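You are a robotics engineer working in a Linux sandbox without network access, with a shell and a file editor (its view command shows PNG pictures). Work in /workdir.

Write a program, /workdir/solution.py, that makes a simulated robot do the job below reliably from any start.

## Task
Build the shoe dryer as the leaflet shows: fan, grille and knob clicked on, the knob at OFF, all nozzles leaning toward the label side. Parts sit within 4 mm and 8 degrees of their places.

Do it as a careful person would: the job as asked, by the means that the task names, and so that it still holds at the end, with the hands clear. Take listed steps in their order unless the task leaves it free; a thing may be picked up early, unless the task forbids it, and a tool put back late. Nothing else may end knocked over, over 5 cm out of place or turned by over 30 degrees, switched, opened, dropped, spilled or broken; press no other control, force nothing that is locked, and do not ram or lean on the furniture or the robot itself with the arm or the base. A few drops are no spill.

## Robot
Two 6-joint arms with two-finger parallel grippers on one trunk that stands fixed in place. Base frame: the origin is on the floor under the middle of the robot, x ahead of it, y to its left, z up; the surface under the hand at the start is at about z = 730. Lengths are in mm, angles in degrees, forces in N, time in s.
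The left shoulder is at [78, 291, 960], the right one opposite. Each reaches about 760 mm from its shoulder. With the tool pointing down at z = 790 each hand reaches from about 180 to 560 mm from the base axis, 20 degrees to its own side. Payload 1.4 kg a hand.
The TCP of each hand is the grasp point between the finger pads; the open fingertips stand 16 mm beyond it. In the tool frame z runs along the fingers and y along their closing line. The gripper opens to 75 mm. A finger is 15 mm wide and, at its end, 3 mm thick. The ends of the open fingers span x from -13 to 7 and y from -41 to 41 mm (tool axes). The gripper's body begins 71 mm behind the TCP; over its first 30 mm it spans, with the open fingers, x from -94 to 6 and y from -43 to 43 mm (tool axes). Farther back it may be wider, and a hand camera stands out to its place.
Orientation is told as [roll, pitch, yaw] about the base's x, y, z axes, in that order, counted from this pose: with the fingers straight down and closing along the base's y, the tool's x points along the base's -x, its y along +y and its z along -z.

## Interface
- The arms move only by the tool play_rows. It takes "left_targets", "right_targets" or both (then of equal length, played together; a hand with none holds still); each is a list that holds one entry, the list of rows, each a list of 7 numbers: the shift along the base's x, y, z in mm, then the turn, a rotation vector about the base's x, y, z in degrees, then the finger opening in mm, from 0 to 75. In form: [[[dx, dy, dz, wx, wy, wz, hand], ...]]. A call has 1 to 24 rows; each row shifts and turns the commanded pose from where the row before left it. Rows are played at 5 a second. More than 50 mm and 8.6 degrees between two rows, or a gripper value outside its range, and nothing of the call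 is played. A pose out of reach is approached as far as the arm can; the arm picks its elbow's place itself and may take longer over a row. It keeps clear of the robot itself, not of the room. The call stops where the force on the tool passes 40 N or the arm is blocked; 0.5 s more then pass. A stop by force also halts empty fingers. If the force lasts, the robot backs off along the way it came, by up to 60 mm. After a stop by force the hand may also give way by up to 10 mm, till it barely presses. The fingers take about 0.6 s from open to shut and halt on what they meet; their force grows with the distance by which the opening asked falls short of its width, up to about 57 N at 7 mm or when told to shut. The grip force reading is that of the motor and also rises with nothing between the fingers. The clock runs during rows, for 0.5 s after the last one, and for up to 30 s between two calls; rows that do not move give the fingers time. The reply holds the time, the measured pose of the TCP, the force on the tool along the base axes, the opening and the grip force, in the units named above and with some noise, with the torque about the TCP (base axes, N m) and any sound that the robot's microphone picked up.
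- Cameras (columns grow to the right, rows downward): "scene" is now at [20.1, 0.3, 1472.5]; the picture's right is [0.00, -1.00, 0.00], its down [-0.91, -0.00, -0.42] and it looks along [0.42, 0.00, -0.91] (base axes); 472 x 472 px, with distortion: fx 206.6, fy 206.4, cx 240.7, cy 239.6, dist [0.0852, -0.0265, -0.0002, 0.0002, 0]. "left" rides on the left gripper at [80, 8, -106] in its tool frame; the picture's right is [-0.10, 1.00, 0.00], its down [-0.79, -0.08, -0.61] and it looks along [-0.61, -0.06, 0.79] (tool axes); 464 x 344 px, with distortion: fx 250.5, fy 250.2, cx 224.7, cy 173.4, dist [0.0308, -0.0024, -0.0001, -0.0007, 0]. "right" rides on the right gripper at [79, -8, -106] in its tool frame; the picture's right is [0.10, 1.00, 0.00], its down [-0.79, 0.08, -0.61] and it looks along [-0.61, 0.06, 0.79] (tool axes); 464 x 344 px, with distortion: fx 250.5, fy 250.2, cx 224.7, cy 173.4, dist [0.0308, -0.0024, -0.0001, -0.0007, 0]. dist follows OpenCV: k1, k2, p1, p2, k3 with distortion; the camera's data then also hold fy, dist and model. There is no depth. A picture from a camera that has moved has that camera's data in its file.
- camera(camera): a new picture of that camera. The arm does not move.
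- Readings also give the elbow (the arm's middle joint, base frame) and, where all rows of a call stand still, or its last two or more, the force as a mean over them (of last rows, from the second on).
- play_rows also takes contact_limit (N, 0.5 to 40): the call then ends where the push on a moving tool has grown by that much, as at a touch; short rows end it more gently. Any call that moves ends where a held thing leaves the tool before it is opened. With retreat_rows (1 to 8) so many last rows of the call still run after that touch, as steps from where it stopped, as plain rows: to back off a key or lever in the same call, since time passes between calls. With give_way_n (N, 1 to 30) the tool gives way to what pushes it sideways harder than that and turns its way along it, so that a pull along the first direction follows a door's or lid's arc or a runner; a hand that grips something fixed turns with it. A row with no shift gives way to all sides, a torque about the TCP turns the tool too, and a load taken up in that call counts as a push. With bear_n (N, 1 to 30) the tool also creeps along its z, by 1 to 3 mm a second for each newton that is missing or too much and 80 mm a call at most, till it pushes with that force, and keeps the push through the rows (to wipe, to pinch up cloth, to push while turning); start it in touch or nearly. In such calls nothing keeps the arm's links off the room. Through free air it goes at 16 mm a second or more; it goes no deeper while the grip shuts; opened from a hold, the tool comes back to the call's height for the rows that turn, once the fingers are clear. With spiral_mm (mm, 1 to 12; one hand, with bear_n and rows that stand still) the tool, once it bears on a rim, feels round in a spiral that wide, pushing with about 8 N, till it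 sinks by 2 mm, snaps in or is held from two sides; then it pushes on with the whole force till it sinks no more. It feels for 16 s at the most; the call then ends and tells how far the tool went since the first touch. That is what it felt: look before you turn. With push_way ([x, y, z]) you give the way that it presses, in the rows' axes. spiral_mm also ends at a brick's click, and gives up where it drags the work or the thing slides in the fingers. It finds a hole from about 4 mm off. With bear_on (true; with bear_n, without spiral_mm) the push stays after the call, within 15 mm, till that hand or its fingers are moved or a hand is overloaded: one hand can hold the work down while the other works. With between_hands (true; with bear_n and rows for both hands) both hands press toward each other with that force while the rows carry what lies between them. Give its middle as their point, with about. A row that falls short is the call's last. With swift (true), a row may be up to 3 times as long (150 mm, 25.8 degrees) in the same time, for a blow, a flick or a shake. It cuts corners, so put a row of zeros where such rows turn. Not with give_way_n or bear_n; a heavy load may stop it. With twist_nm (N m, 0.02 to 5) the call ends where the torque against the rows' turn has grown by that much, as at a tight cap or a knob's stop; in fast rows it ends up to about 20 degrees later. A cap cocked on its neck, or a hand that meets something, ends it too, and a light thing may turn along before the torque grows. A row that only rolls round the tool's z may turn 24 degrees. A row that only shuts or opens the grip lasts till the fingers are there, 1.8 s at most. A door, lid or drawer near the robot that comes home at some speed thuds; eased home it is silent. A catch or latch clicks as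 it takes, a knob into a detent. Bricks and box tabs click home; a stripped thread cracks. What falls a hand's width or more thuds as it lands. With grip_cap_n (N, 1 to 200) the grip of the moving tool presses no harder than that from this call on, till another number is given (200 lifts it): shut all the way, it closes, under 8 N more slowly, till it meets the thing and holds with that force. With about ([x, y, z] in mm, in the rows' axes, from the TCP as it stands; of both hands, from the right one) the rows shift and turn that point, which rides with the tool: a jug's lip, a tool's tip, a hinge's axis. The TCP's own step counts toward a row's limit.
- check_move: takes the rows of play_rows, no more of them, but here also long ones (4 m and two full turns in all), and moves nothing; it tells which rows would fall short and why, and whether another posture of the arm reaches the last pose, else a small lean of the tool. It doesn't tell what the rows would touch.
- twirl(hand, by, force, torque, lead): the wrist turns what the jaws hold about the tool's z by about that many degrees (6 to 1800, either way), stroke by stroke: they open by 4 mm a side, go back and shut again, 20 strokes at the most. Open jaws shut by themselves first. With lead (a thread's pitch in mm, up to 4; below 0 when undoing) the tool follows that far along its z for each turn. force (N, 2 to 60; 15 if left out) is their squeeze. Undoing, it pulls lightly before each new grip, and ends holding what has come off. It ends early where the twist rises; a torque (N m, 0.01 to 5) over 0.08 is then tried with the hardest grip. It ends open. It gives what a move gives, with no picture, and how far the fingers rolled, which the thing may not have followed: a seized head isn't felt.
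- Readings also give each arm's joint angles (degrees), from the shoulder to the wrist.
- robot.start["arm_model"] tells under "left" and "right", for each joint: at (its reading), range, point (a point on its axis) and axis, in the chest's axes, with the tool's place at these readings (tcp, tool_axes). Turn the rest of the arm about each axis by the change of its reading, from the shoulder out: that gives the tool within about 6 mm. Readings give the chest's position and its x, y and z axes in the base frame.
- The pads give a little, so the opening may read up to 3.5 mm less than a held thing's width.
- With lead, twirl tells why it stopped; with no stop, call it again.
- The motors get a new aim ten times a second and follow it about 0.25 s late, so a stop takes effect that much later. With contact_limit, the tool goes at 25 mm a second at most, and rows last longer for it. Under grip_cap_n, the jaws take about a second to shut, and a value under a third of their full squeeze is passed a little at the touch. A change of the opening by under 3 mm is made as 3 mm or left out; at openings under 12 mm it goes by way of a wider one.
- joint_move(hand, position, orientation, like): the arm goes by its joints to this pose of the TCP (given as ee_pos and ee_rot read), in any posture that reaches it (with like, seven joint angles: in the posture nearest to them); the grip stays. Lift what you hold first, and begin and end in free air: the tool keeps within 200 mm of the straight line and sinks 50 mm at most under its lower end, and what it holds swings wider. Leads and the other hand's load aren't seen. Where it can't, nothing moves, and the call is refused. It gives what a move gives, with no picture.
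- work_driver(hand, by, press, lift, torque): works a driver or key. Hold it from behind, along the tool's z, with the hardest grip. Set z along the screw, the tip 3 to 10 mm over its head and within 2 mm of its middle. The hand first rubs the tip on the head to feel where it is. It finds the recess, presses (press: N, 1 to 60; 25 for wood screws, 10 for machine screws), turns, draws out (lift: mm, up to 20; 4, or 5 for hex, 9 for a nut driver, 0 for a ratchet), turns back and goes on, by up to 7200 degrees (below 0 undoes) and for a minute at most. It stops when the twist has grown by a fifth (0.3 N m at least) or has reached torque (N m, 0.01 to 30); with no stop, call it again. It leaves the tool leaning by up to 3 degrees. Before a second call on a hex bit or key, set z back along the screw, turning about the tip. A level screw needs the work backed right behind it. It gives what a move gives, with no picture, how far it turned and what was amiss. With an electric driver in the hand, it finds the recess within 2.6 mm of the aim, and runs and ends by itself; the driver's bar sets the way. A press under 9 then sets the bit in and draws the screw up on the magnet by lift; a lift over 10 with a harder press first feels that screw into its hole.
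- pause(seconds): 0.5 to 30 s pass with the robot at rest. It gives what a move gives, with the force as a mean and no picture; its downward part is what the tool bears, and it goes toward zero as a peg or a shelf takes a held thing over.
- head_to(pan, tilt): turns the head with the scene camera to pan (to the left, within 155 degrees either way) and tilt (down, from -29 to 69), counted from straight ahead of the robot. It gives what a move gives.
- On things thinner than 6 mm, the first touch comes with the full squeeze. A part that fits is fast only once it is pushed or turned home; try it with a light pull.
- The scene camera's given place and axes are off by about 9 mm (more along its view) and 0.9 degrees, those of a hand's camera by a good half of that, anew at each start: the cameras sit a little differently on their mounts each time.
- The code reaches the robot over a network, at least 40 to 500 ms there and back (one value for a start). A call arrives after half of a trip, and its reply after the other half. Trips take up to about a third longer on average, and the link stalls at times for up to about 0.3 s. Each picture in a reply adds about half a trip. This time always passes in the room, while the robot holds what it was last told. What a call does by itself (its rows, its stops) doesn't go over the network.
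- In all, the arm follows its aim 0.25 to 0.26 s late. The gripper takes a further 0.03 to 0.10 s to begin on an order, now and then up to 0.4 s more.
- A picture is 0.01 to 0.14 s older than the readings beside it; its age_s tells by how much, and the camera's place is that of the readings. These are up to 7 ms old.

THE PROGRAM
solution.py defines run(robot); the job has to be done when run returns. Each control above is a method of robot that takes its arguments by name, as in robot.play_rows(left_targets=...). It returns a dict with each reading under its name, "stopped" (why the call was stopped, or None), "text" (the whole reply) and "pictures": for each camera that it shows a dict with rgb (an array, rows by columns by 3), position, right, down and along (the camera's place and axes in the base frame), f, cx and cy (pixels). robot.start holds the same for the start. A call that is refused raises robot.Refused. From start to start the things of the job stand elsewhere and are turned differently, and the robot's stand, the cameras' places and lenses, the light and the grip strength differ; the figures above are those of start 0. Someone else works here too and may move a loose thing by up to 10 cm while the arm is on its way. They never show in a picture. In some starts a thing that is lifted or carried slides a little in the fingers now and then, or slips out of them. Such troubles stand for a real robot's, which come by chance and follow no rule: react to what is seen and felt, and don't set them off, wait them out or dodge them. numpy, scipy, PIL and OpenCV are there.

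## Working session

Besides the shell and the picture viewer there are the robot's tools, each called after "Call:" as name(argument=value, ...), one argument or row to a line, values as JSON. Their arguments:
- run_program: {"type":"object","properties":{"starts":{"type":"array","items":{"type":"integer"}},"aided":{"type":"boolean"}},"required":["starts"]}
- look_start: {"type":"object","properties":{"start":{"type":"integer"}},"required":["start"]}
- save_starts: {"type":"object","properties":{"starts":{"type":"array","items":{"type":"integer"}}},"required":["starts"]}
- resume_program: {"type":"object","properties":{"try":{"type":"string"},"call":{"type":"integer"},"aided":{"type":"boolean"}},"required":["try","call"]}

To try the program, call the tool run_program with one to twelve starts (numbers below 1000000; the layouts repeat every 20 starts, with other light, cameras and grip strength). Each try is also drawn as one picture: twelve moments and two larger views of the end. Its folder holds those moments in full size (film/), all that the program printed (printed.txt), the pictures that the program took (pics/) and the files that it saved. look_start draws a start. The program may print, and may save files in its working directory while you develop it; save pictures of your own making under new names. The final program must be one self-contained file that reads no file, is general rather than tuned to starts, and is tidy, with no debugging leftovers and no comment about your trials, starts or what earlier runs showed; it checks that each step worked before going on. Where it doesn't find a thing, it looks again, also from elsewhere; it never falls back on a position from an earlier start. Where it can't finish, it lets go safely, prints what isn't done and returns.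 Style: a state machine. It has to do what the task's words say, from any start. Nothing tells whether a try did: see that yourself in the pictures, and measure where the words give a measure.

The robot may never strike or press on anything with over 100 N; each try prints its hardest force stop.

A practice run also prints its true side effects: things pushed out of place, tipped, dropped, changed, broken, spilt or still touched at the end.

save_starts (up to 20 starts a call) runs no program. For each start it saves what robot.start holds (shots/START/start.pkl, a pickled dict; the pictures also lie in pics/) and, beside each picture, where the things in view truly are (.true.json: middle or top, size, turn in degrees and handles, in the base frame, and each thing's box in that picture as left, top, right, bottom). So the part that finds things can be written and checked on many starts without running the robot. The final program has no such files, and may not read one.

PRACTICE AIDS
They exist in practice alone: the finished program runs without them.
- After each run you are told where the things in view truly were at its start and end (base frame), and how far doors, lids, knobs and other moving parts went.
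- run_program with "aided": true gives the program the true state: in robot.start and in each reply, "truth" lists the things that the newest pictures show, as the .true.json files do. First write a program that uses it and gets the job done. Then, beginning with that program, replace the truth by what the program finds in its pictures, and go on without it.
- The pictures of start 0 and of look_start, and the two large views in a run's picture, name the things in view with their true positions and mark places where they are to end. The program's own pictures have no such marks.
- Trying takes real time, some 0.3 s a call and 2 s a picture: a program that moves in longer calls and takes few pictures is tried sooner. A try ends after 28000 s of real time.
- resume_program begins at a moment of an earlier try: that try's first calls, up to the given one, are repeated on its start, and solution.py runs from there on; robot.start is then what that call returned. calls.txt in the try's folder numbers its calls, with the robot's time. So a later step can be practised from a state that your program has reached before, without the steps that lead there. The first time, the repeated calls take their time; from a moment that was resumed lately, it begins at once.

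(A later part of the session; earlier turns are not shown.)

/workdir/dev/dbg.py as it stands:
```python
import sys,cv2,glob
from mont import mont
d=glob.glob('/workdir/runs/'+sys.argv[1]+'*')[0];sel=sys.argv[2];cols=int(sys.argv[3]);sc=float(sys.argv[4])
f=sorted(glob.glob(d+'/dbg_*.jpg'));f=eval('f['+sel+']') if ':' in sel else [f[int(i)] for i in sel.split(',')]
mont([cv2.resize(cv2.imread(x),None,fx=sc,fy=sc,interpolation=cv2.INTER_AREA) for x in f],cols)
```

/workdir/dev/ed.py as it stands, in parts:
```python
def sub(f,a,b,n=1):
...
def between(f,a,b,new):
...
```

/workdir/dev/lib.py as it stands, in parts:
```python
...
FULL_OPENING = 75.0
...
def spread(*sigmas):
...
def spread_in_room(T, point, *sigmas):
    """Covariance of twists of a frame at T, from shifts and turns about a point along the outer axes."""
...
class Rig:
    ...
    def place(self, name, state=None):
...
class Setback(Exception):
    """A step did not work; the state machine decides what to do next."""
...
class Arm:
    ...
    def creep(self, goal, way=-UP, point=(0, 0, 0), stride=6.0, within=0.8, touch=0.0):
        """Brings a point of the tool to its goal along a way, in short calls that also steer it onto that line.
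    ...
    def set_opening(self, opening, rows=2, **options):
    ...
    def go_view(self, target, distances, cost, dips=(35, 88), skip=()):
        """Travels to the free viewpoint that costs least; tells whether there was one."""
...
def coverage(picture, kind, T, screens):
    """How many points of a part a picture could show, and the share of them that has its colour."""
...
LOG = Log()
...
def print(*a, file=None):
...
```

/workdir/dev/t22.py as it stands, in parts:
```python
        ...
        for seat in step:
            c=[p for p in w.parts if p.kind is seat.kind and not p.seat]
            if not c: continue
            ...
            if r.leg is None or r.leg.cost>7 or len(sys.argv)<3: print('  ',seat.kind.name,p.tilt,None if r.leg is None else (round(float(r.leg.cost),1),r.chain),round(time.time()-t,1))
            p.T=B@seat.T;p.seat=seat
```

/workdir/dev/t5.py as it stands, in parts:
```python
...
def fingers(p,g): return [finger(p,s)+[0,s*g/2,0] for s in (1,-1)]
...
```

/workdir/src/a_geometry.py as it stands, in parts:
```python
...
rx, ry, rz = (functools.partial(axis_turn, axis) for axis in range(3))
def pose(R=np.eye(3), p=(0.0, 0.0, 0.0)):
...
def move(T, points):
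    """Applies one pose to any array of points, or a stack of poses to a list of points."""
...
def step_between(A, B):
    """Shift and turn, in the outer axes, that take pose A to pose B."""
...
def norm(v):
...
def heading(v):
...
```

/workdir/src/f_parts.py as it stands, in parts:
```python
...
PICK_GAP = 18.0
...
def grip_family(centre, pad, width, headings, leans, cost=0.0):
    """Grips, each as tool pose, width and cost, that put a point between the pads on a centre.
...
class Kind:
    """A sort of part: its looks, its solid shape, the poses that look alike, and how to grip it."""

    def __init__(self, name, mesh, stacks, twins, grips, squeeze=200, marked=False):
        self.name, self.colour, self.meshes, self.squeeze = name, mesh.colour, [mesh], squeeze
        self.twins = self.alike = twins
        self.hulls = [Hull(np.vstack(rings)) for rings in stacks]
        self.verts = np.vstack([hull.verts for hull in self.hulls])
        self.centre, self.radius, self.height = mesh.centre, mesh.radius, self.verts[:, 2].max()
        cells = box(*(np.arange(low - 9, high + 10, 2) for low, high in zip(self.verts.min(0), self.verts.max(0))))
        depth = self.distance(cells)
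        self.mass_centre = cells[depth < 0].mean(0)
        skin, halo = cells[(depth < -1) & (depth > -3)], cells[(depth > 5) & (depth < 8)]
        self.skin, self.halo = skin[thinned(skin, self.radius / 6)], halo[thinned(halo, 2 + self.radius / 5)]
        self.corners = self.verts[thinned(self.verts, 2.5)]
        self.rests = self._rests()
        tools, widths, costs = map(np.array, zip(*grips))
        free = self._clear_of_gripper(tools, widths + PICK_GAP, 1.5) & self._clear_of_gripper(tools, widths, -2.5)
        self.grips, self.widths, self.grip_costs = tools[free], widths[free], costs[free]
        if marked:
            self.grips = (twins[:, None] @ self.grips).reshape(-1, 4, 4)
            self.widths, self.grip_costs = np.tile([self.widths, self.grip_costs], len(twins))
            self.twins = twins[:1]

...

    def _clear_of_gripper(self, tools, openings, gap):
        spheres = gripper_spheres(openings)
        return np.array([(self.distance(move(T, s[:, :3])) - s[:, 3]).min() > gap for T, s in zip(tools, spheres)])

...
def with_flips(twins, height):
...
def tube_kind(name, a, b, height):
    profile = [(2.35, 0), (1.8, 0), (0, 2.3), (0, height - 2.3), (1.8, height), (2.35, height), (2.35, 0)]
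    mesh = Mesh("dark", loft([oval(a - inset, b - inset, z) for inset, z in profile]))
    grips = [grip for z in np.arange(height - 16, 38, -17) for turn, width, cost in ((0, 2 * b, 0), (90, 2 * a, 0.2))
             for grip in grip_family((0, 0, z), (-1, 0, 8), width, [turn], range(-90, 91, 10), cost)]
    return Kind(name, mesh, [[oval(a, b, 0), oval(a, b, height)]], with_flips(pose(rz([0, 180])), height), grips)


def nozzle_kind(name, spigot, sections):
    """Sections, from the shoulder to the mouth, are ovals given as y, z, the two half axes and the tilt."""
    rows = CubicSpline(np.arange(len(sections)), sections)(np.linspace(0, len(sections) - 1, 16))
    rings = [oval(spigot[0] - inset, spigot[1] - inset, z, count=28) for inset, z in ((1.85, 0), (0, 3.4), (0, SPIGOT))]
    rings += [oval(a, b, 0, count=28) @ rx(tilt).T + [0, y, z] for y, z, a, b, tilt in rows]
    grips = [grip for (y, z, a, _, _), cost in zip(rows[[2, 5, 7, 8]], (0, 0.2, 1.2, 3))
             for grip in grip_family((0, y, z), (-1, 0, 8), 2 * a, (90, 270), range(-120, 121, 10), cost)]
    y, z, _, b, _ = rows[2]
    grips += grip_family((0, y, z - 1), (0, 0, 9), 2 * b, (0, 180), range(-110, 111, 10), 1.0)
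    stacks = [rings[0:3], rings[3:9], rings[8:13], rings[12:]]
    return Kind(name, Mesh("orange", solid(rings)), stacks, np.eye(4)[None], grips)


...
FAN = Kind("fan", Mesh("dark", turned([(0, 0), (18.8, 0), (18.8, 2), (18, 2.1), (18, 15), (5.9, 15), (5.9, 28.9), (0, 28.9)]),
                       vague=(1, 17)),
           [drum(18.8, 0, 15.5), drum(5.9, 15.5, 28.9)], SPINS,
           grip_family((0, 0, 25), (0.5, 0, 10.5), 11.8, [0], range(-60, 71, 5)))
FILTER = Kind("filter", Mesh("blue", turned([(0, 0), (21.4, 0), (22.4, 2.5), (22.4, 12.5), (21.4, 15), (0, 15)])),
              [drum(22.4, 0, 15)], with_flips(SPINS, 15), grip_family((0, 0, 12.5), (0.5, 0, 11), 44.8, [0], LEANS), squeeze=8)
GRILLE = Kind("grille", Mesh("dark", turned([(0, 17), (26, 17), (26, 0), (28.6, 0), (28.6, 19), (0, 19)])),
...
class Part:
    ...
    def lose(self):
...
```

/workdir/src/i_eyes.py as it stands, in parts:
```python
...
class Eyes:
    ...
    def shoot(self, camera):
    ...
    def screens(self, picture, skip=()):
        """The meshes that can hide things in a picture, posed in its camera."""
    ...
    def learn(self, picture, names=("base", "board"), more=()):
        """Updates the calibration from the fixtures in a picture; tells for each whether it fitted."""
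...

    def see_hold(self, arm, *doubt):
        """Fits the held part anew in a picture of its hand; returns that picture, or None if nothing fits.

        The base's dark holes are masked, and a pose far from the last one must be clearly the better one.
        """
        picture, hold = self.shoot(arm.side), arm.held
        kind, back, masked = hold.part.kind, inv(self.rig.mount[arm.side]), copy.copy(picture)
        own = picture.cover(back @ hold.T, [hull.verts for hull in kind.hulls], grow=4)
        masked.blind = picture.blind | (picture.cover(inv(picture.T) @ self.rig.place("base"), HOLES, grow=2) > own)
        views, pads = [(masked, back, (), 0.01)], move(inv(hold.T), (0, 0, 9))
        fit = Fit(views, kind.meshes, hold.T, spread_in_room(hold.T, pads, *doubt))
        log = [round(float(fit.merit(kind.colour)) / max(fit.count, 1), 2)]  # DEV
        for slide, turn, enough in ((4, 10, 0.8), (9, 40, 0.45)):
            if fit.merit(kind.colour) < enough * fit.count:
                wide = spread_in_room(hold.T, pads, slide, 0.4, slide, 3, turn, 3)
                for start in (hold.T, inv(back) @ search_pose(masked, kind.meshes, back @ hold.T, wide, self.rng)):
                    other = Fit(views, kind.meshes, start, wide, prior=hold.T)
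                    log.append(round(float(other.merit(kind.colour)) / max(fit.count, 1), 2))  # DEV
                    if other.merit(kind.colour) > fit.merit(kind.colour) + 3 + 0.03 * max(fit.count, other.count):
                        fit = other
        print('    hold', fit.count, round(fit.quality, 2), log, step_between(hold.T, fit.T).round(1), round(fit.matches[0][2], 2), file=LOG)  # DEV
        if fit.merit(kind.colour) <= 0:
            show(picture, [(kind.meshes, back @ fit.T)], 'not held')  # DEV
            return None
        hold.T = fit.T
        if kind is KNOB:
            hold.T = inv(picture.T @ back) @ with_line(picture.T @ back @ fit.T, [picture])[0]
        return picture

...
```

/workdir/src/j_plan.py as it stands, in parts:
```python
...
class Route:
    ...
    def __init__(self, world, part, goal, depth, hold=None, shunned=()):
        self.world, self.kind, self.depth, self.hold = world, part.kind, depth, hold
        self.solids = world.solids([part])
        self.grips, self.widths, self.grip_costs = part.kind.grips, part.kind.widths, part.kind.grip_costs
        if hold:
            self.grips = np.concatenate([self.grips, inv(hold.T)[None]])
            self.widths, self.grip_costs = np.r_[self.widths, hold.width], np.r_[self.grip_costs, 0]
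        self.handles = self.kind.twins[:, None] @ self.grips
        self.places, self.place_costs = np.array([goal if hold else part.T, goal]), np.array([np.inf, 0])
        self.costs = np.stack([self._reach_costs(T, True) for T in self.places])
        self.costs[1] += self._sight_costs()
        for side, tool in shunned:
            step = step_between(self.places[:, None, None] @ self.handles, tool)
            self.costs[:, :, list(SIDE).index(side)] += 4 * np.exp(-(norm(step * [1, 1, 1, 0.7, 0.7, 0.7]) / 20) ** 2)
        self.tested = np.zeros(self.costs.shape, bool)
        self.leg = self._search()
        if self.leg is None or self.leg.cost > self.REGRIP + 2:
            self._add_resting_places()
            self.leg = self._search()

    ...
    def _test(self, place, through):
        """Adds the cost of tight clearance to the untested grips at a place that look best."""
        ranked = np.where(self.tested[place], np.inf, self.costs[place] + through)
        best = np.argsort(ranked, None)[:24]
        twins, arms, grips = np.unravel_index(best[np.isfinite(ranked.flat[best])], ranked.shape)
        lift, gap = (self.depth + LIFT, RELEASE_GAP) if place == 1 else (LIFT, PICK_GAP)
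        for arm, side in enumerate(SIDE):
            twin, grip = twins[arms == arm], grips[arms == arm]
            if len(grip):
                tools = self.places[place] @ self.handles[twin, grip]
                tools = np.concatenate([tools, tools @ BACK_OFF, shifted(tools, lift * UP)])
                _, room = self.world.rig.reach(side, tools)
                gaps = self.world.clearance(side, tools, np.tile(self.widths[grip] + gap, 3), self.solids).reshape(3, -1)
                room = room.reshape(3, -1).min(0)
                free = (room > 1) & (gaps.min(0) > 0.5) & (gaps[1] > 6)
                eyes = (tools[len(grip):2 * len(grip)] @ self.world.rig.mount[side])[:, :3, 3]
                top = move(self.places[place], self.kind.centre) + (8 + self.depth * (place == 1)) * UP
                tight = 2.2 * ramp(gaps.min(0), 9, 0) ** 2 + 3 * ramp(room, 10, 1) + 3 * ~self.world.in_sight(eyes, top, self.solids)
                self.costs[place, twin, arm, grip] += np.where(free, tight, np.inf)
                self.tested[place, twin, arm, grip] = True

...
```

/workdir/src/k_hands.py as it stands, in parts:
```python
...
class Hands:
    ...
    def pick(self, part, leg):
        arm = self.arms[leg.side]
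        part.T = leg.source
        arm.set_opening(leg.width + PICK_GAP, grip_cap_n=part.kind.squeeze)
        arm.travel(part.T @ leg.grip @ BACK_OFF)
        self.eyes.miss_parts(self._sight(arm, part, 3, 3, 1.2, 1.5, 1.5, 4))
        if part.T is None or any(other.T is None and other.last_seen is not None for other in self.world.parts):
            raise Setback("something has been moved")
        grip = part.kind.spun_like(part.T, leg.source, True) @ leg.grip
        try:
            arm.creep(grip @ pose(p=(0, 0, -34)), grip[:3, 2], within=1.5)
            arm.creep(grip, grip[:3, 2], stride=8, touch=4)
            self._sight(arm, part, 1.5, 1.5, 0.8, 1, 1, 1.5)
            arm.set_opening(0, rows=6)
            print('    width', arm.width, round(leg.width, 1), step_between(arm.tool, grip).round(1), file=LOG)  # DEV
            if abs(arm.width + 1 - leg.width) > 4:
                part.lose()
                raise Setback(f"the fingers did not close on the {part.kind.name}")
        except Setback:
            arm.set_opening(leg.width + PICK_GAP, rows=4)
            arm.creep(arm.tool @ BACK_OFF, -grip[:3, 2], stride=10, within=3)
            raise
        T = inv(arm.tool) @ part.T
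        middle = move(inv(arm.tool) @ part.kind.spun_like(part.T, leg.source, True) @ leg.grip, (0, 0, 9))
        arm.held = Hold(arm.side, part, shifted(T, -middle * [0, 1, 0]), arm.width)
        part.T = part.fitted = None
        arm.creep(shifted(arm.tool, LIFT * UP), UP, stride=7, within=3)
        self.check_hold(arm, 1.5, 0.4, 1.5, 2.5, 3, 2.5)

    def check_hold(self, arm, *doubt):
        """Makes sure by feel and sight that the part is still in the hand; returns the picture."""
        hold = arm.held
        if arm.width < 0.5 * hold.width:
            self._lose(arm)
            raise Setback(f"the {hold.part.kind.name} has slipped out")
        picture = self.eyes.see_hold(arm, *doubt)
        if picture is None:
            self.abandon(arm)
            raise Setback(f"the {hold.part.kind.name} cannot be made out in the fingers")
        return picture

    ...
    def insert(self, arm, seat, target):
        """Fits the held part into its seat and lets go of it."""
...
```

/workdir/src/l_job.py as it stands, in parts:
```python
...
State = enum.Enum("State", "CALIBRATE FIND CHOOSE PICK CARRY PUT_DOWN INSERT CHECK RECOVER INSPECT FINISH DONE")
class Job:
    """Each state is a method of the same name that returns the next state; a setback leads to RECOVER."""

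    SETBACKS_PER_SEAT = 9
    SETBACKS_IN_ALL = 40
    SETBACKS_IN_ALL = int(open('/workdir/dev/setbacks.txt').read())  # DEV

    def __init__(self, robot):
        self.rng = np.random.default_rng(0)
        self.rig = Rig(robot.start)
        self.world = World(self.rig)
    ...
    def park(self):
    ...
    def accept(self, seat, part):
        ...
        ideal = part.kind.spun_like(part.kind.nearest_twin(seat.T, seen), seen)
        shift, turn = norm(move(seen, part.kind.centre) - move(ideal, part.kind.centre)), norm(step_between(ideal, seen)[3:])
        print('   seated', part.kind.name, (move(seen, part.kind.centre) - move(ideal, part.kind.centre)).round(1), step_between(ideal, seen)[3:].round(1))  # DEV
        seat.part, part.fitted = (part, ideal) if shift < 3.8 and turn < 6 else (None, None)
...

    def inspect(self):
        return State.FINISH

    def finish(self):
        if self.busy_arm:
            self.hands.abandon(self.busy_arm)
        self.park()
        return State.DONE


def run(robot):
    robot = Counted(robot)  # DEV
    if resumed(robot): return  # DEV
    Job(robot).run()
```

```bash
cd /workdir && cat > /tmp/e3.py <<'E'
import sys;sys.path.insert(0,'/workdir/dev')
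from ed import *
sub('f_parts.py','''    """A sort of part: its looks, its solid shape, the poses that look alike, and how to grip it."""

    def __init__(self, name, mesh, stacks, twins, grips, squeeze=200, marked=False):
        self.name, self.colour, self.meshes, self.squeeze = name, mesh.colour, [mesh], squeeze
''','''    """A sort of part: its looks, its solid shape, the poses that look alike, and how to grip it.

    Waists are oval sections, as y, z and the two half axes, that can be gripped from any side.
    """

    def __init__(self, name, mesh, stacks, twins, grips, squeeze=200, marked=False, waists=()):
        self.name, self.colour, self.meshes, self.squeeze, self.waists = name, mesh.colour, [mesh], squeeze, waists
''')
sub('f_parts.py','''        tools, widths, costs = map(np.array, zip(*grips))
        free = self._clear_of_gripper(tools, widths + PICK_GAP, 1.5) & self._clear_of_gripper(tools, widths, -2.5)
        self.grips, self.widths, self.grip_costs = tools[free], widths[free], costs[free]
''','''        self.grips, self.widths, self.grip_costs = self._usable(grips)
''')
sub('f_parts.py','''    def _clear_of_gripper(''','''    def _usable(self, grips):
        tools, widths, costs = map(np.array, zip(*grips))
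        free = self._clear_of_gripper(tools, widths + PICK_GAP, 1.5) & self._clear_of_gripper(tools, widths, -2.5)
        return tools[free], widths[free], costs[free]

    def grips_at(self, T):
        """The grips with their widths and costs; for a lying part also those across its waists with level fingers."""
        usual = self.grips, self.widths, self.grip_costs
        if not len(self.waists) or abs(T[2, 2]) > 0.85:
            return usual
        turn = heading(T[2, :2])
        level = [grip for y, z, a, b in self.waists for side in ((0, 180) if len(self.twins) == 1 else (0,)) for grip in grip_family(
            (0, y, z), (-1, 0, 8), 2 * norm(rz(turn)[:2, 1] * (a, b)), [turn + side], range(-120, 121, 10), 2.0)]
        return tuple(map(np.concatenate, zip(usual, self._usable(level))))

    def _clear_of_gripper(''')
sub('f_parts.py','''    grips = [grip for z in np.arange(height - 16, 38, -17) for turn, width, cost in ((0, 2 * b, 0), (90, 2 * a, 0.2))''','''    waists = [(0, z, a, b) for z in np.arange(height - 16, 38, -17)]
    grips = [grip for _, z, _, _ in waists for turn, width, cost in ((0, 2 * b, 0), (90, 2 * a, 0.2))''')
sub('f_parts.py','with_flips(pose(rz([0, 180])), height), grips)','with_flips(pose(rz([0, 180])), height), grips, waists=waists)')
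sub('f_parts.py','stacks, np.eye(4)[None], grips)','stacks, np.eye(4)[None], grips, waists=rows[[2, 4], :4])')
sub('f_parts.py','grip_family((0, 0, 12.5), (0.5, 0, 11), 44.8','grip_family((0, 0, 13.5), (0.5, 0, 11), 44.8')
sub('j_plan.py','part.kind.grips, part.kind.widths, part.kind.grip_costs','part.kind.grips_at(goal if hold else part.T)')
sub('j_plan.py','''(gaps.min(0) > 0.5) &''','''(gaps.min(0) > np.where(held, -2, 0.5)) &''')
sub('j_plan.py','''                free = (room > 1)''','''                held = bool(self.hold) & (grip == len(self.grips) - 1)
                free = (room > 1)''')
sub('i_eyes.py','def see_hold(self, arm, *doubt):','def see_hold(self, arm, *doubt, spin=0.0):')
sub('i_eyes.py','''        The base's dark holes are masked,''','''        The doubt is along and about the tool's axes, the spin about the part's own.
        The base's dark holes are masked,''')
sub('i_eyes.py','spread_in_room(hold.T, pads, *doubt))','spread_in_room(hold.T, pads, *doubt) + spread(0, 0, 0, 0, 0, spin))')
sub('i_eyes.py','slide, 3, turn, 3)','slide, 3, turn, 3) + spread(0, 0, 0, 0, 0, 2 * spin)')
sub('k_hands.py','def check_hold(self, arm, *doubt):','def check_hold(self, arm, *doubt, spin=0.0):')
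sub('k_hands.py','self.eyes.see_hold(arm, *doubt)','self.eyes.see_hold(arm, *doubt, spin=spin)')
sub('k_hands.py','self.check_hold(arm, 1.5, 0.4, 1.5, 2.5, 3, 2.5)','self.check_hold(arm, 1.5, 0.4, 1.5, 2.5, 3, 2.5, spin=8.0 * rolls)')
sub('k_hands.py','''        part.T = part.fitted = None
''','''        rolls = len(part.kind.waists) > 0 and abs(part.T[2, 2]) < 0.85
        part.T = part.fitted = None
''')
sub('k_hands.py','arm.creep(grip, grip[:3, 2], stride=8, touch=4)','arm.creep(grip @ pose(p=(0, 0, -1)), grip[:3, 2], stride=8, touch=4)')
sub('k_hands.py',"            arm.set_opening(0, rows=6)\n","            print('    before', step_between(arm.tool, grip).round(1), file=LOG)  # DEV\n            arm.set_opening(0, rows=6)\n")
sub('l_job.py','''        shift, turn = norm(move(seen, part.kind.centre) - move(ideal, part.kind.centre)), norm(step_between(ideal, seen)[3:])
''','''        shift = norm((move(seen, part.kind.centre) - move(ideal, part.kind.centre)) * (1, 1, 0.75))
        turn = norm(step_between(ideal, seen)[3:])
''')
between('l_job.py','    def inspect(self):','    def finish','''    def inspect(self):
        """Looks the dryer over from both sides; a part that is seen to be out of its seat is fitted again."""
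        middle = move(self.rig.place("base"), (0, 0, 120))
        shown = [seat for seat in self.seats if seat.kind not in (FAN, FILTER)]
        faults = collections.Counter()
        for side, arm in self.arms.items():
            arm.set_opening(FULL_OPENING)
            if arm.go_view(middle, (280, 420), lambda postures, _: norm(postures - arm.joints), (30, 60), ["base", *self.world.parts]):
                picture = self.eyes.shoot(side)
                self.eyes.learn(picture, ["base"])
                for seat in shown:
                    seen, share = coverage(picture, seat.kind, seat.part.T, self.eyes.screens(picture, [seat.part]))
                    print('    inspect', seat.kind.name, round(seen, 2), round(share, 2), file=LOG)  # DEV
                    faults[seat] += (seen > 0.5) * (1 if share < 0.5 else -1)
            arm.park()
        for seat in shown:
            if faults[seat] > 0:
                seat.part.lose()
                seat.part = None
        if not all(seat.part for seat in shown):
            raise Setback("a part has left its seat")
        return State.FINISH

''')
E
python3 /tmp/e3.py; python3 build.py dev; cd dev; python3 t46.py 037_start10/state864.pkl 037_start18/state829.pkl | grep -v "^left\|^right" | cut -c1-250; sed -i 's/not p.seat\]/p.fitted is None]/; s/p.seat=seat/p.fitted=seat.T/' t22.py; time python3 t22.py 0 1 2 3 4 5 6 7 8 9 > /tmp/a.txt & cd /workdir/dev; time python3 t22.py 10 11 12 13 14 15 16 17 18 19 > /tmp/b.txt; wait; cat /tmp/a.txt /tmp/b.txt | sed 's/\[[0-9., -]*\], //g' | cut -c1-130
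```

```text
short tube 0 [('short tube', False), ('large nozzle', False), ('large nozzle', False), ('small nozzle', False), ('small nozzle', False)]
[ 645.55 -344.39  745.11] [[ 0.01  0.01 -1.  ]
 [-0.61 -0.79 -0.02]
 [-0.79  0.61 -0.  ]]
[('right', [683.0, -344.0, 745.0], 40), ('right', [334.0, -159.0, 741.0], 50), ('right', [334.0, -159.0, 741.0], 10), ('right', [449.0, -136.0, 785.0], 10)] 520
reachable [ 0 39] free [0 5] goal [31 84]
long tube 0 [('long tube', False), ('large nozzle', False), ('large nozzle', False), ('small nozzle', False), ('small nozzle', False)]
[666.01 195.72 746.77] [[ 0.   -0.   -1.  ]
 [-0.92  0.4  -0.  ]
 [ 0.4   0.92  0.  ]]
[('left', [731.0, 196.0, 747.0], 40), ('left', [329.0, 70.0, 740.0], 50), ('right', [329.0, 70.0, 740.0], 30), ('right', [529.0, -26.0, 784.0], 30)] 344
reachable [72  3] free [7 0] goal [101 123]
layout 0
   small nozzle 66 (11.5, [('left', 16), ('left', 50), ('left', 0), ('left', 0)]) 3.1
   large nozzle 62 (8.9, [('right', 33), ('right', 30), ('left', 40), ('left', 40)]) 1.5
layout 1
   large nozzle 0 (8.4, [('left', 0), ('left', 0), ('left', 20), ('left', 20)]) 1.5
layout 2
   fan 29 (8.4, [('left', 5), ('left', 5), ('right', 25), ('right', 25)]) 2.8
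   long tube 90 (9.0, [('right', 30), ('right', 60), ('left', 10), ('left', 10)]) 2.0
   short tube 90 (9.9, [('right', 40), ('right', 50), ('right', 10), ('right', 10)]) 4.3
   small nozzle 0 (8.1, [('right', 0), ('right', 0), ('left', 30), ('left', 30)]) 1.9
   large nozzle 0 (8.2, [('left', 0), ('left', 0), ('left', 10), ('left', 10)]) 1.7
layout 3
   large nozzle 67 (10.2, [('right', 43), ('right', 20), ('right', 40), ('right', 40)]) 1.6
layout 4
   large nozzle 0 (8.7, [('left', 0), ('left', 0), ('left', 40), ('left', 40)]) 1.3
layout 5
   small nozzle 0 (8.5, [('left', 0), ('left', 0), ('right', 40), ('right', 40)]) 1.9
   small nozzle 76 (10.2, [('right', 26), ('right', 40), ('right', 10), ('right', 10)]) 2.2
layout 6
   knob 87 None 1.2
   small nozzle 0 (8.0, [('right', 10), ('right', 10), ('left', 30), ('left', 30)]) 1.4
   large nozzle 0 (8.3, [('right', 0), ('right', 0), ('left', 40), ('left', 40)]) 1.4
layout 7
   small nozzle 0 None 1.1
   large nozzle 64 None 1.1
layout 8
   fan 0 (8.2, [('left', 5), ('left', 5), ('right', 25), ('right', 25)]) 1.3
   knob 0 (9.9, [('right', 0), ('right', 0), ('right', 30), ('right', 30)]) 26.7
   long tube 0 (7.6, [('left', 80), ('left', 80)]) 0.3
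   short tube 0 (8.2, [('left', 30), ('left', 30), ('right', 40), ('right', 40)]) 0.6
   small nozzle 0 None 0.9
   large nozzle 0 (8.8, [('left', 20), ('left', 20), ('right', 40), ('right', 40)]) 1.0
   large nozzle 0 (21.7, [('right', 10), ('right', 53), ('left', 27), ('left', 90)]) 1.4
layout 9
   short tube 90 None 0.7
   small nozzle 0 (8.3, [('left', 0), ('left', 0), ('left', 10), ('left', 10)]) 1.3
layout 10
   large nozzle 0 (9.5, [('left', 10), ('left', 10), ('left', 40), ('left', 40)]) 2.0
   large nozzle 128 (19.9, [('right', 55), ('right', 7), ('right', 43), ('right', 20), ('right', 30), ('right', 30)]) 3.2
layout 11
   small nozzle 66 (10.4, [('right', 16), ('right', 50), ('right', 0), ('right', 0)]) 3.5
   large nozzle 62 (11.0, [('right', 13), ('right', 50), ('left', 50), ('left', 50)]) 2.0
   large nozzle 0 (8.1, [('left', 0), ('left', 0), ('right', 30), ('right', 30)]) 1.9
layout 12
   large nozzle 0 (8.6, [('left', 0), ('left', 0), ('right', 40), ('right', 40)]) 1.4
layout 13
   short tube 90 None 0.7
   small nozzle 0 None 1.1
   large nozzle 70 None 1.3
   large nozzle 0 None 1.0
layout 14
   large nozzle 63 (8.5, [('left', 33), ('left', 30), ('right', 20), ('right', 20)]) 1.9
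layout 15
layout 16
   short tube 90 (9.9, [('right', 40), ('right', 50), ('right', 10), ('right', 10)]) 4.7
   large nozzle 52 (9.1, [('left', 43), ('left', 20), ('left', 20), ('left', 20)]) 2.0
   large nozzle 71 (13.3, [('right', 23), ('right', 40), ('right', 30), ('right', 30)]) 2.0
layout 17
   knob 85 None 1.6
   short tube 90 (10.1, [('right', 40), ('right', 50), ('left', 20), ('left', 20)]) 1.8
   small nozzle 66 (8.0, [('left', 46), ('left', 20), ('left', 10), ('left', 10)]) 2.2
   small nozzle 0 (8.2, [('right', 0), ('right', 0), ('right', 20), ('right', 20)]) 1.4
   large nozzle 128 (41.2, [('right', 5), ('right', 5), ('left', 65), ('left', 3), ('left', 43), ('left', 20), ('right', 50), ('ri
layout 18
   long tube 90 (10.5, [('left', 40), ('left', 50), ('right', 30), ('right', 30)]) 2.9
   small nozzle 0 (7.8, [('left', 0), ('left', 0), ('right', 20), ('right', 20)]) 2.0
   small nozzle 0 (8.3, [('right', 10), ('right', 10), ('right', 0), ('right', 0)]) 1.6
layout 19
   long tube 90 None 0.9
   small nozzle 0 (8.3, [('right', 0), ('right', 0), ('right', 10), ('right', 10)]) 1.5
   large nozzle 0 (9.2, [('right', 10), ('right', 10), ('right', 40), ('right', 40)]) 1.7
   large nozzle 128 (20.7, [('left', 65), ('left', 3), ('left', 53), ('left', 10), ('right', 30), ('right', 30)]) 2.2
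real	1m26.482s
user	1m21.040s
sys	0m0.262s

real	1m37.817s
user	1m47.118s
sys	0m0.210s
```

Call:
run_program(
  starts=[12,18,4,1],
)

```text
start 12: the program ran to its end; ended at 510 s after 330 calls; force stops 0; side effects: none; picture: runs/038_start12/film.png
truly, at the start (base frame, mm): white dryer base middle [489.0, -85.0, 775.0], turned -92.0 degrees; blue air filter middle [325.0, 175.0, 747.0], turned 53.0 degrees; short air tube middle [562.0, 169.0, 777.0], turned 110.0 degrees; small orange nozzle middle [471.0, 141.0, 771.0], turned 169.0 degrees; short air tube middle [572.0, -297.0, 777.0], turned -116.0 degrees; small orange nozzle middle [462.0, -332.0, 771.0], turned 27.0 degrees; long air tube middle [595.0, 279.0, 805.0], turned 178.0 degrees; large orange nozzle middle [365.0, 263.0, 780.0], turned 148.0 degrees; long air tube middle [569.0, -477.0, 805.0], turned -163.0 degrees; large orange nozzle middle [436.0, -469.0, 780.0], turned -44.0 degrees; black fan rotor middle [318.0, 60.0, 754.0], turned 126.0 degrees; grey fan grille middle [296.0, -150.0, 749.0], turned -91.0 degrees; black timer knob middle [262.0, -261.0, 745.0], turned 91.0 degrees; brown work board middle [434.0, -83.0, 744.0], turned -92.0 degrees
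truly, at the end (base frame, mm): white dryer base middle [489.0, -85.0, 775.0], turned -92.0 degrees; blue air filter middle [453.0, -51.0, 807.0], turned 19.0 degrees; short air tube middle [562.0, 169.0, 777.0], turned 110.0 degrees; small orange nozzle middle [471.0, 141.0, 771.0], turned 169.0 degrees; short air tube middle [572.0, -297.0, 777.0], turned -116.0 degrees; small orange nozzle middle [462.0, -332.0, 771.0], turned 27.0 degrees; long air tube middle [595.0, 280.0, 805.0], turned 178.0 degrees; large orange nozzle middle [365.0, 263.0, 780.0], turned 148.0 degrees; long air tube middle [569.0, -477.0, 805.0], turned -163.0 degrees; large orange nozzle middle [436.0, -469.0, 780.0], turned -44.0 degrees; grey fan grille middle [452.0, -52.0, 810.0], turned 173.0 degrees; black timer knob middle [262.0, -261.0, 745.0], turned 91.0 degrees
   fan 1.2 [('right', [316.0, 62.0, 740.0], 25), ('right', [450.0, -50.0, 770.0], 25)]
   try (0, 0) True [-0.9 -1.9 -2.6] 17.0
   seated fan [-0.7  0.4 -2.5] [-0.4 -0.1  0. ]
   filter 1.7 [('right', [323.0, 177.0, 740.0], 20), ('right', [449.0, -50.0, 800.0], 20)]
   try (0, 0) True [-0.3 -0.6  1.6] 5.0
   seated filter [ 0.4 -0.4  0.6] [-0.5  0.1  0. ]
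   grille 1.5 [('right', [293.0, -148.0, 740.0], 0), ('right', [449.0, -50.0, 800.0], 0)]
   try (0, 1.8) True [ 1.5 -3.4 -3. ] 17.0
   seated grille [-0.1 -0.1  0.3] [ 0.9  0.1 -0. ]
Not done: a knob is not fitted.
Not done: a long tube is not fitted.
Not done: a long tube is not fitted.
Not done: a short tube is not fitted.
Not done: a short tube is not fitted.
Not done: a small nozzle is not fitted.
Not done: a small nozzle is not fitted.
Not done: a large nozzle is not fitted.
Not done: a large nozzle is not fitted.

start 18: the program ran to its end; ended at 1142 s after 570 calls; force stops 0; side effects: none; picture: runs/038_start18/film.png
truly, at the start (base frame, mm): white dryer base middle [485.0, -80.0, 775.0], turned -90.0 degrees; blue air filter middle [274.0, 140.0, 747.0], turned 118.0 degrees; short air tube middle [566.0, 259.0, 777.0], turned -64.0 degrees; small orange nozzle middle [464.0, 171.0, 771.0], turned 18.0 degrees; short air tube middle [551.0, -265.0, 777.0], turned 87.0 degrees; small orange nozzle middle [463.0, -290.0, 771.0], turned 138.0 degrees; long air tube middle [667.0, 196.0, 747.0], turned -90.0 degrees; large orange nozzle middle [475.0, 305.0, 780.0], turned -19.0 degrees; long air tube middle [315.0, -348.0, 805.0], turned -92.0 degrees; large orange nozzle middle [472.0, -495.0, 780.0], turned -31.0 degrees; black fan rotor middle [369.0, 322.0, 754.0], turned 144.0 degrees; grey fan grille middle [330.0, -132.0, 749.0], turned -90.0 degrees; black timer knob middle [363.0, -266.0, 748.0], turned 177.0 degrees; brown work board middle [430.0, -80.0, 744.0], turned -90.0 degrees
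truly, at the end (base frame, mm): white dryer base middle [485.0, -80.0, 775.0], turned -90.0 degrees; blue air filter middle [274.0, 140.0, 747.0], turned 118.0 degrees; short air tube middle [566.0, 259.0, 777.0], turned -64.0 degrees; small orange nozzle middle [464.0, 171.0, 771.0], turned 18.0 degrees; short air tube middle [551.0, -265.0, 777.0], turned 86.0 degrees; small orange nozzle middle [463.0, -290.0, 771.0], turned 138.0 degrees; long air tube middle [667.0, 196.0, 747.0], turned -90.0 degrees; large orange nozzle middle [475.0, 305.0, 780.0], turned -19.0 degrees; long air tube middle [315.0, -348.0, 805.0], turned -92.0 degrees; large orange nozzle middle [472.0, -495.0, 780.0], turned -31.0 degrees; black fan rotor middle [447.0, -48.0, 785.0], turned 99.0 degrees; grey fan grille middle [330.0, -132.0, 749.0], turned -90.0 degrees; black timer knob middle [363.0, -266.0, 748.0], turned 177.0 degrees
   fan 1.2 [('left', [368.0, 321.0, 740.0], 25), ('left', [446.0, -49.0, 769.0], 25)]
   try (0, 0) False [-1.6  0.1 13. ] 5.0
   try (1.7, 0) False [ 0.5 -0.2 12.2] 5.0
   seated fan [-0.5  0.2 13.1] [-0.3  0.4 -0. ]
CHECK: the fan does not sit right
   fan 2.3 [('right', [447.0, -47.0, 783.0], 25), ('right', [447.0, -48.0, 769.0], 25)]
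PICK: the fan is not where it was
Not done: a fan is not fitted.
Not done: a filter is not fitted.
Not done: a knob is not fitted.
Not done: a grille is not fitted.
Not done: a long tube is not fitted.
Not done: a long tube is not fitted.
Not done: a short tube is not fitted.
Not done: a short tube is not fitted.
Not done: a small nozzle is not fitted.
Not done: a small nozzle is not fitted.
Not done: a large nozzle is not fitted.
Not done: a large nozzle is not fitted.

start 4: the program ran to its end; ended at 1633 s after 1112 calls; force stops 0; side effects: none; picture: runs/038_start4/film.png
truly, at the start (base frame, mm): white dryer base middle [492.0, -34.0, 775.0], turned -89.0 degrees; blue air filter middle [337.0, -1.0, 747.0], turned -89.0 degrees; short air tube middle [556.0, 345.0, 777.0], turned -137.0 degrees; small orange nozzle middle [355.0, 118.0, 771.0], turned -169.0 degrees; short air tube middle [574.0, -243.0, 777.0], turned 126.0 degrees; small orange nozzle middle [454.0, -254.0, 771.0], turned -165.0 degrees; long air tube middle [556.0, 222.0, 805.0], turned 140.0 degrees; large orange nozzle middle [453.0, 267.0, 780.0], turned 18.0 degrees; long air tube middle [296.0, -339.0, 805.0], turned 90.0 degrees; large orange nozzle middle [425.0, -418.0, 780.0], turned 151.0 degrees; black fan rotor middle [280.0, 64.0, 754.0], turned -75.0 degrees; grey fan grille middle [271.0, -91.0, 748.0], turned 40.0 degrees; black timer knob middle [306.0, -221.0, 748.0], turned -72.0 degrees; brown work board middle [437.0, -35.0, 744.0], turned -89.0 degrees
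truly, at the end (base frame, mm): white dryer base middle [492.0, -34.0, 775.0], turned -89.0 degrees; blue air filter middle [455.0, -3.0, 807.0], turned -132.0 degrees; short air tube middle [451.0, 73.0, 821.0], turned 90.0 degrees; small orange nozzle middle [440.0, 72.0, 876.0], turned -90.0 degrees; short air tube middle [453.0, -143.0, 821.0], turned 90.0 degrees; small orange nozzle middle [444.0, -143.0, 876.0], turned -89.0 degrees; long air tube middle [536.0, 22.0, 849.0], turned 87.0 degrees; large orange nozzle middle [519.0, 22.0, 940.0], turned -90.0 degrees; long air tube middle [538.0, -88.0, 849.0], turned 91.0 degrees; large orange nozzle middle [521.0, -88.0, 940.0], turned -89.0 degrees; grey fan grille middle [454.0, -2.0, 810.0], turned 168.0 degrees; black timer knob middle [451.0, -79.0, 809.0], turned -88.0 degrees
.0, 2.0, 740.0], 10), ('right', [453.0, -1.0, 800.0], 10)]
   try (0, 0) True [-0.2 -0.5 -0.4] 5.0
   seated filter [ 0.7 -0.2  0.8] [ 0.2 -0.8  0. ]
   grille 2.6 [('left', [273.0, -88.0, 738.0], 16), ('left', [453.0, -1.0, 800.0], 30)]
   try (0, 1.8) True [-1.6  2.5 -6.1] 21.0
   seated grille [ 0.8  0.4 -0.8] [ 1. -0. -0.]
   knob 0.7 [('right', [306.0, -219.0, 739.0], 0), ('right', [450.0, -77.0, 800.0], 0)]
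   try (0, 0) True [ 0.7  0.1 -4.4] 17.0
   seated knob [-0.1  0.6 -1.4] [1.  0.3 0.3]
   long tube 1.1 [('right', [296.0, -337.0, 740.0], 20), ('right', [537.0, -88.0, 784.0], 20)]
   try (0, 0) True [-0.9 -0.4 -2.5] 11.0
   seated long tube [-0.8 -0.3  0.6] [ 0.2 -0.2  0.5]
   long tube 2.1 [('left', [557.0, 223.0, 740.0], 30), ('left', [536.0, 23.0, 784.0], 30)]
   try (0, 0) True [-1.8  1.3 -3.4] 11.0
   seated long tube [ 0.  -0.9  0. ] [ 0.3 -0.  -1.8]
   short tube 0.4 [('right', [573.0, -242.0, 740.0], 20), ('right', [452.0, -141.0, 784.0], 20)]
   try (0, 0) False [ 6.8  0.8 16.4] 5.0
   try (1.7, 0) False [ 3.1 -0.3 16.3] 5.0
   try (-1.7, 0) True [-2.1 -0.5 -0.2] 11.0
   seated short tube [-0.  -2.2  1.3] [ 0.4 -0.2 -0.3]
   short tube 0.3 [('left', [558.0, 346.0, 740.0], 10), ('left', [450.0, 75.0, 784.0], 10)]
   try (0, 0) True [ 1.3 -1.1 -1.3] 11.0
   seated short tube [0.7 0.5 0.1] [ 0.  -0.2 -0.4]
   small nozzle 2.0 [('right', [456.0, -262.0, 740.0], 10), ('right', [453.0, -140.0, 845.0], 10)]
   try (0, 0) True [ 3.1 -0.2  0.6] 11.0
   seated small nozzle [-0.   1.   0.3] [0.3 0.5 1. ]
   small nozzle 0.5 [('left', [357.0, 110.0, 740.0], 10), ('left', [450.0, 75.0, 845.0], 10)]
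   try (0, 0) True [ 0.8 -0.4 -3.1] 11.0
   seated small nozzle [ 1.1  0.4 -4.1] [ 4.  -0.4 -0.5]
   large nozzle 2.9 [('right', [416.0, -432.0, 740.0], 30), ('right', [536.0, -88.0, 900.0], 30)]
   try (0, 0) True [-1.6 -0.4 -2.5] 11.0
   seated large nozzle [-1.9  0.3 -0.6] [-0.2  0.3 -0.3]
   large nozzle 8.6 [('left', [449.0, 284.0, 740.0], 0), ('left', [506.0, 257.0, 740.0], 0), ('left', [506.0, 257.0, 740.0], 40), ('left', [535.0, 22.0, 900.0], 40)]
PUT_DOWN: the large nozzle is not where it was
   large nozzle 8.8 [('left', [508.0, 258.0, 750.0], 52), ('left', [503.0, 264.0, 740.0], 10), ('left', [503.0, 264.0, 740.0], 40), ('left', [537.0, 22.0, 900.0], 40)]
   large nozzle 1.6 [('left', [501.0, 331.0, 740.0], 40), ('left', [536.0, 22.0, 900.0], 40)]
   try (0, 0) True [-2.3  0.2 -3.5] 11.0
   seated large nozzle [-0.1 -0.1 -0.7] [-0.7  0.1 -0.6]

start 1: the program ran to its end; ended at 547 s after 280 calls; force stops 0; side effects: none; picture: runs/038_start1/film.png
truly, at the start (base frame, mm): white dryer base middle [437.0, 34.0, 775.0], turned -91.0 degrees; blue air filter middle [220.0, 190.0, 746.0], turned -83.0 degrees; short air tube middle [456.0, 327.0, 777.0], turned 87.0 degrees; small orange nozzle middle [367.0, 299.0, 775.0], turned -20.0 degrees; short air tube middle [446.0, -212.0, 777.0], turned -90.0 degrees; small orange nozzle middle [380.0, -172.0, 771.0], turned -66.0 degrees; long air tube middle [532.0, 382.0, 805.0], turned 24.0 degrees; large orange nozzle middle [422.0, 443.0, 780.0], turned 105.0 degrees; long air tube middle [510.0, -333.0, 805.0], turned -111.0 degrees; large orange nozzle middle [412.0, -295.0, 780.0], turned -168.0 degrees; black fan rotor middle [250.0, 393.0, 754.0], turned -83.0 degrees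; grey fan grille middle [224.0, -14.0, 749.0], turned -123.0 degrees; black timer knob middle [316.0, -140.0, 748.0], turned 76.0 degrees; brown work board middle [382.0, 35.0, 744.0], turned -91.0 degrees
truly, at the end (base frame, mm): white dryer base middle [437.0, 34.0, 775.0], turned -91.0 degrees; blue air filter middle [220.0, 190.0, 746.0], turned -83.0 degrees; short air tube middle [456.0, 327.0, 777.0], turned 87.0 degrees; small orange nozzle middle [367.0, 304.0, 774.0], turned -17.0 degrees; short air tube middle [446.0, -212.0, 777.0], turned -90.0 degrees; small orange nozzle middle [380.0, -172.0, 771.0], turned -66.0 degrees; long air tube middle [532.0, 382.0, 805.0], turned 24.0 degrees; large orange nozzle middle [422.0, 443.0, 780.0], turned 105.0 degrees; long air tube middle [510.0, -333.0, 805.0], turned -111.0 degrees; large orange nozzle middle [412.0, -295.0, 780.0], turned -168.0 degrees; black fan rotor middle [399.0, 67.0, 785.0], turned -97.0 degrees; grey fan grille middle [224.0, -14.0, 749.0], turned -123.0 degrees; black timer knob middle [316.0, -140.0, 748.0], turned 76.0 degrees
   fan 1.4 [('left', [253.0, 395.0, 740.0], 20), ('left', [401.0, 68.0, 769.0], 20)]
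INSERT: the hand met something
INSERT: the hand met something
INSERT: the hand met something
   try (0, 0) False [ 1.5 -0.2 13.1] 5.0
   seated fan [-0.2  0.  12.7] [ 0.1  0.5 -0. ]
CHECK: the fan does not sit right
   fan 2.3 [('right', [401.0, 68.0, 782.0], 25), ('right', [401.0, 68.0, 769.0], 25)]
PICK: the fan is not where it was
Not done: a fan is not fitted.
Not done: a filter is not fitted.
Not done: a knob is not fitted.
Not done: a grille is not fitted.
Not done: a long tube is not fitted.
Not done: a long tube is not fitted.
Not done: a short tube is not fitted.
Not done: a short tube is not fitted.
Not done: a small nozzle is not fitted.
Not done: a small nozzle is not fitted.
Not done: a large nozzle is not fitted.
Not done: a large nozzle is not fitted.
```

```bash
cd /workdir && awk '/PICK/,/CHECK/' runs/038_start18/log.txt | grep -v "^      c" | head -60 | cut -c1-130; echo; awk '/PICK/,/CHECK/' runs/038_start1/log.txt | head -50 | cut -c1-130; python3 dev/dbg.py 038_start18 0:6 3 0.5
```

```text
151 PICK 289.3
    refit fan True 42 0.87 [ 0.5 -0.1 -0.3  0.  -0.7 -0.1] -0.16
    shot 000 fan
    refit fan True 50 0.89 [ 0.1  0.2 -0.2 -0.1 -0.1  0. ] -0.08
    shot 001 fan
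    before [ 0.6  0.4 -0.1  0.1 -0.1  0.1]
    width 10.5 11.8 [ 0.9  0.4  0.2 -0.  -0.1  0. ]
    hold 36 0.75 [0.75, 0.68, 0.65] [-0.5 -0.1  0.5  0.1 -1.5 -0. ] -0.03
171 CARRY 328.1
171 INSERT 328.1
    hold 35 0.62 [0.62, 0.62, 0.67] [-0.1 -0.1 -0.1  0.1  0.  -0. ] 0.05
    base [(True, 'base', 254, 0.86, 0.91, 2.76)]
    seen 258 0.86 [-0.   0.  -0.1 -0.  -0.1 -0. ]
    shot 002 hover
      order 14.0 [0 0 0] [ 0.6  0.1 15. ] [ 5.  -4.9  1.7] 
      order 13.0 [0 0 0] [ 0.1 -0.6 13.8] [ 1.  -0.7  1.3] 
      order 13.0 [0 0 0] [ 0.1 -0.7 13.8] [ 2.  -1.2  0.9] 
      order 13.0 [0 0 0] [ 0.2 -0.6 13.8] [ 2.3 -1.1  0.4] 
      order 13.0 [0 0 0] [ 0.2 -0.6 13.8] [1.6 0.  1.1] 
      order 13.0 [0 0 0] [ 0.5 -0.3 13.7] [ 2.3 -2.   1.1] 
    seen 251 0.74 [ 0.4  0.8 -0.1  0.   0.  -0. ]
    shot 003 hover
    servo [ 0.1 -1.1 13.6]
      order 13.0 [0 0 0] [ 0.3 -0.9 13.6] [ 2.2 -2.1  1.2] 
      order 13.0 [0 0 0] [ 0.4 -0.6 13.6] [ 2.1 -2.5  1.3] 
      order 13.0 [0 0 0] [ 0.4 -0.7 13.6] [ 1.5 -2.1  0.7] 
      order 13.0 [0 0 0] [ 0.3 -0.7 13.6] [ 2.7 -1.8  0.8] 
      order 13.0 [0 0 0] [ 0.5 -0.1 13.6] [ 2.1 -2.2  0.1] 
      order 13.0 [0 0 0] [ 0.5 -0.1 13.6] [ 1.7 -2.   1.1] 
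    seen 251 0.74 [ 0.8  1.5 -0.1  0.   0.1  0.1]
    shot 004 hover
    servo [ 0.2 -0.7 13.6]
      order 13.0 [0 0 0] [-0.3 -0.4 13.7] [ 1.9 -1.2  0.6] 
      order 13.0 [0 0 0] [-0.6 -0.4 13.8] [ 2.5 -0.7  0. ] 
      order 13.0 [0 0 0] [-0.2  0.1 13.7] [ 1.4 -1.1  1.1] 
    seen 249 0.75 [ 1.5  2.1 -0.1  0.   0.1  0.1]
    shot 005 hover
    servo [-1.  -0.5 13.7]
      order 13.0 [0 0 0] [-0.4 -0.  13.8] [ 1.5 -0.7 -0.4] 
    seen 254 0.75 [ 1.7  2.2 -0.1  0.   0.1  0.1]
    shot 006 hover
    servo [-0.6 -0.2 13.9]
      order 10.0 [0 0 0] [-0.7 -0.3 13.7] [ 0.4 -1.3  2.3] 
      order 7.0 [0 0 0] [-0.5 -0.2 13.7] [ 0.8 -1.3  3.4] 
      order 4.0 [0 0 0] [-0.7 -0.3 13.4] [-0.9 -1.1  4.1] 
      order 1.0 [0 0 0] [-1.  -0.3 13.2] [ 0.  -1.1  4.7] 
      order 13.2 [ 0.  0. -3.] [-1.6  0.1 13.1] [-1.2  0.8  2.5] 
      order 13.1 [ 0.  0. -5.] [-1.8  0.2 12.8] [ 0.8 -0.7  4.6] 
      stir 1.0 [-0.4  0.8 13.3] [-1.4  0.   1.8]
      order 13.3 [ 0.  0. -5.] [-1.8  0.4 12.9] [-1.8  1.4  4.1] 
      stir 1.4 [ 0.1  1.  13.3] [-2.2  0.4  2.3]
      order 13.3 [ 0.  0. -5.] [-1.6  0.1 13. ] [-1.5  0.8  4.4] 
   try (0, 0) False [-1.6  0.1 13. ] 5.0
      order 13.0 [-0. -0. -1.] [-1.4  0.3 13.4] [0.5 0.5 0.3] 
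      order 17.4 [0 0 0] [-1.2  0.5 15.6] [ 4.1 -3.4  0.8] 
      order 25.4 [0 0 0] [-1.3  0.8 18.7] [ 1.  -1.7 -1.4] 
      order 33.4 [0 0 0] [-1.5  0.8 26.8] [ 0.5 -0.6 -1.3] 
      order 41.4 [0 0 0] [-3.1  1.4 33.6] [ 0.7 -0.4 -0.7] 
      order 49.4 [0 0 0] [-6.8  5.3 39.9] [-0.1 -0.1 -1.6] 
      order 53.8 [0 0 0] [-6.8  5.2 45.7] [0.  0.4 0.3] 

132 PICK 273.8
    refit fan True 37 0.81 [ 1.4  0.9 -0.6  0.5 -0.5 -0.2] -0.39
    shot 000 fan
      creep 6.4 [-0.3 -2.2 -0.8] [ 0.5 -0.1  0.4] 0.0 [-0.3  0.4  0.9]
      creep 0.6 [0.2 1.6 0.6] [ 0.6 -0.1  0.4] -1.3 [-0.5  0.1  0.9]
      creep 31.7 [0.1 1.  0.4] [ 0.6 -0.1  0.2] 0.0 [ 0.4 -0.5  1.4]
      creep 24.8 [-0.8 -0.4 -0.2] [ 0.4 -0.1  0.2] 0.0 [ 0.6 -1.2  1.6]
      creep 15.9 [0.3 0.7 0.3] [ 0.4 -0.2  0.2] 0.0 [ 0.8 -1.3  0. ]
      creep 7.8 [ 0.2 -0.3 -0.1] [ 0.2 -0.2  0.2] 0.0 [ 0.7 -1.   1. ]
    refit fan True 49 0.86 [ 0.2  0.4 -0.6  0.2  0.  -0. ] -0.49
    shot 001 fan
    before [-0.5  0.7 -1.7  0.2 -0.   0.2]
    width 10.6 11.8 [-0.5  0.9 -1.6  0.1  0.   0.2]
      creep 25.0 [0. 0. 0.] [0. 0. 0.] 3.0 [-0.1 -0.2 -0.9]
      creep 21.0 [3.3 0.4 0. ] [ 0.1 -0.4  0. ] 0.0 [-0.5 -0.3 -1. ]
      creep 14.2 [-0.1 -0.3  0. ] [ 0.2 -0.3  0.1] 0.0 [-0.2  0.  -0.7]
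      creep 6.7 [-0.6 -0.7  0. ] [ 0.1 -0.3  0. ] 0.0 [-0.8  0.  -0.3]
    hold 29 0.74 [0.74, 0.66, 0.73] [-0.5 -0.1  0.7  0.1 -0.9  0.1] -0.18
149 CARRY 310.6
149 INSERT 310.6
    hold 30 0.59 [0.59, 0.53, 0.45] [-0.2  0.1  0.2 -0.2 -0.5  0.1] -0.1
    base [(True, 'base', 276, 0.91, 3.46, 2.56)]
    seen 279 0.9 [ 0.1 -0.2 -0.2  0.1  0.  -0. ]
    shot 002 hover
      creep 19.2 [-1.6 -0.7  0. ] [0.3 0.6 0. ] 3.1 [0.7 0.  1.6]
      creep 14.4 [-3.9  1.7  0. ] [0.6 1.2 0.1] 0.0 [0.5 0.6 0.7]
      creep 6.4 [0.5 0.4 0. ] [0.1 0.3 0. ] 0.0 [0.4 0.1 1.1]
      creep 23.2 [ 0.4 -0.2  0. ] [-0.   0.2  0. ] 0.0 [ 0.6 -0.6  0.6]
      creep 17.3 [-0.3  0.1  0. ] [0.  0.2 0. ] 0.0 [ 2.9 -1.1  0. ]
      creep 11.1 [ 0.4 -1.9  0. ] [-0.1 -0.1 -0.2] 5.8 [-1.2  1.2  2.5]
      creep 10.9 [ 1.5 -0.1  0. ] [-0.1 -0.1  0. ] 11.8 [-1.9  1.5  5.4]
INSERT: the hand met something
160 RECOVER 327.7
    hold 29 0.55 [0.55, 0.59, 0.66] [-1.4  0.1  1.  -0.2 -1.5  0.1] -0.2
161 CARRY 327.7
161 INSERT 327.7
    hold 30 0.38 [0.38, 0.35, 0.33, 0.38, 0.17] [ 0.3 -0.  -0.1 -0.   0.5  0. ] 0.07
    base [(True, 'base', 240, 0.87, 1.09, 2.07)]
    seen 236 0.85 [-0.  -0.1 -0.1  0.1 -0.   0. ]
    shot 003 hover
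      creep 16.7 [1.3 1.9 0. ] [ 0.2 -0.6 -0. ] 0.0 [1.2 0.  0.7]
      creep 9.2 [0.1 1.4 0. ] [ 0.4 -0.5 -0.1] 0.0 [0.5 0.  1.1]
      creep 24.8 [0.6 0.6 0. ] [ 0.3 -0.6 -0.3] 0.0 [-0.5  0.   0.6]
      creep 19.7 [0.4 0.1 0. ] [ 0.4 -0.5 -0.1] 0.0 [-0.2 -0.1  0.2]
      creep 14.1 [-1.7  0.2  0. ] [ 0.3 -0.4 -0.2] 2.1 [ 4.9 -2.9  3.5]
      creep 10.2 [ 0.  -1.4  0. ] [ 0.3 -0.4 -0.2] 8.1 [1.4 0.6 3.9]
INSERT: the hand met something
171 RECOVER 342.6
    hold 28 0.46 [0.32, 0.48, 0.53] [-3.7  0.1  3.2 -0.2 -3.6 -0.1] -0.17
172 CARRY 342.6
```

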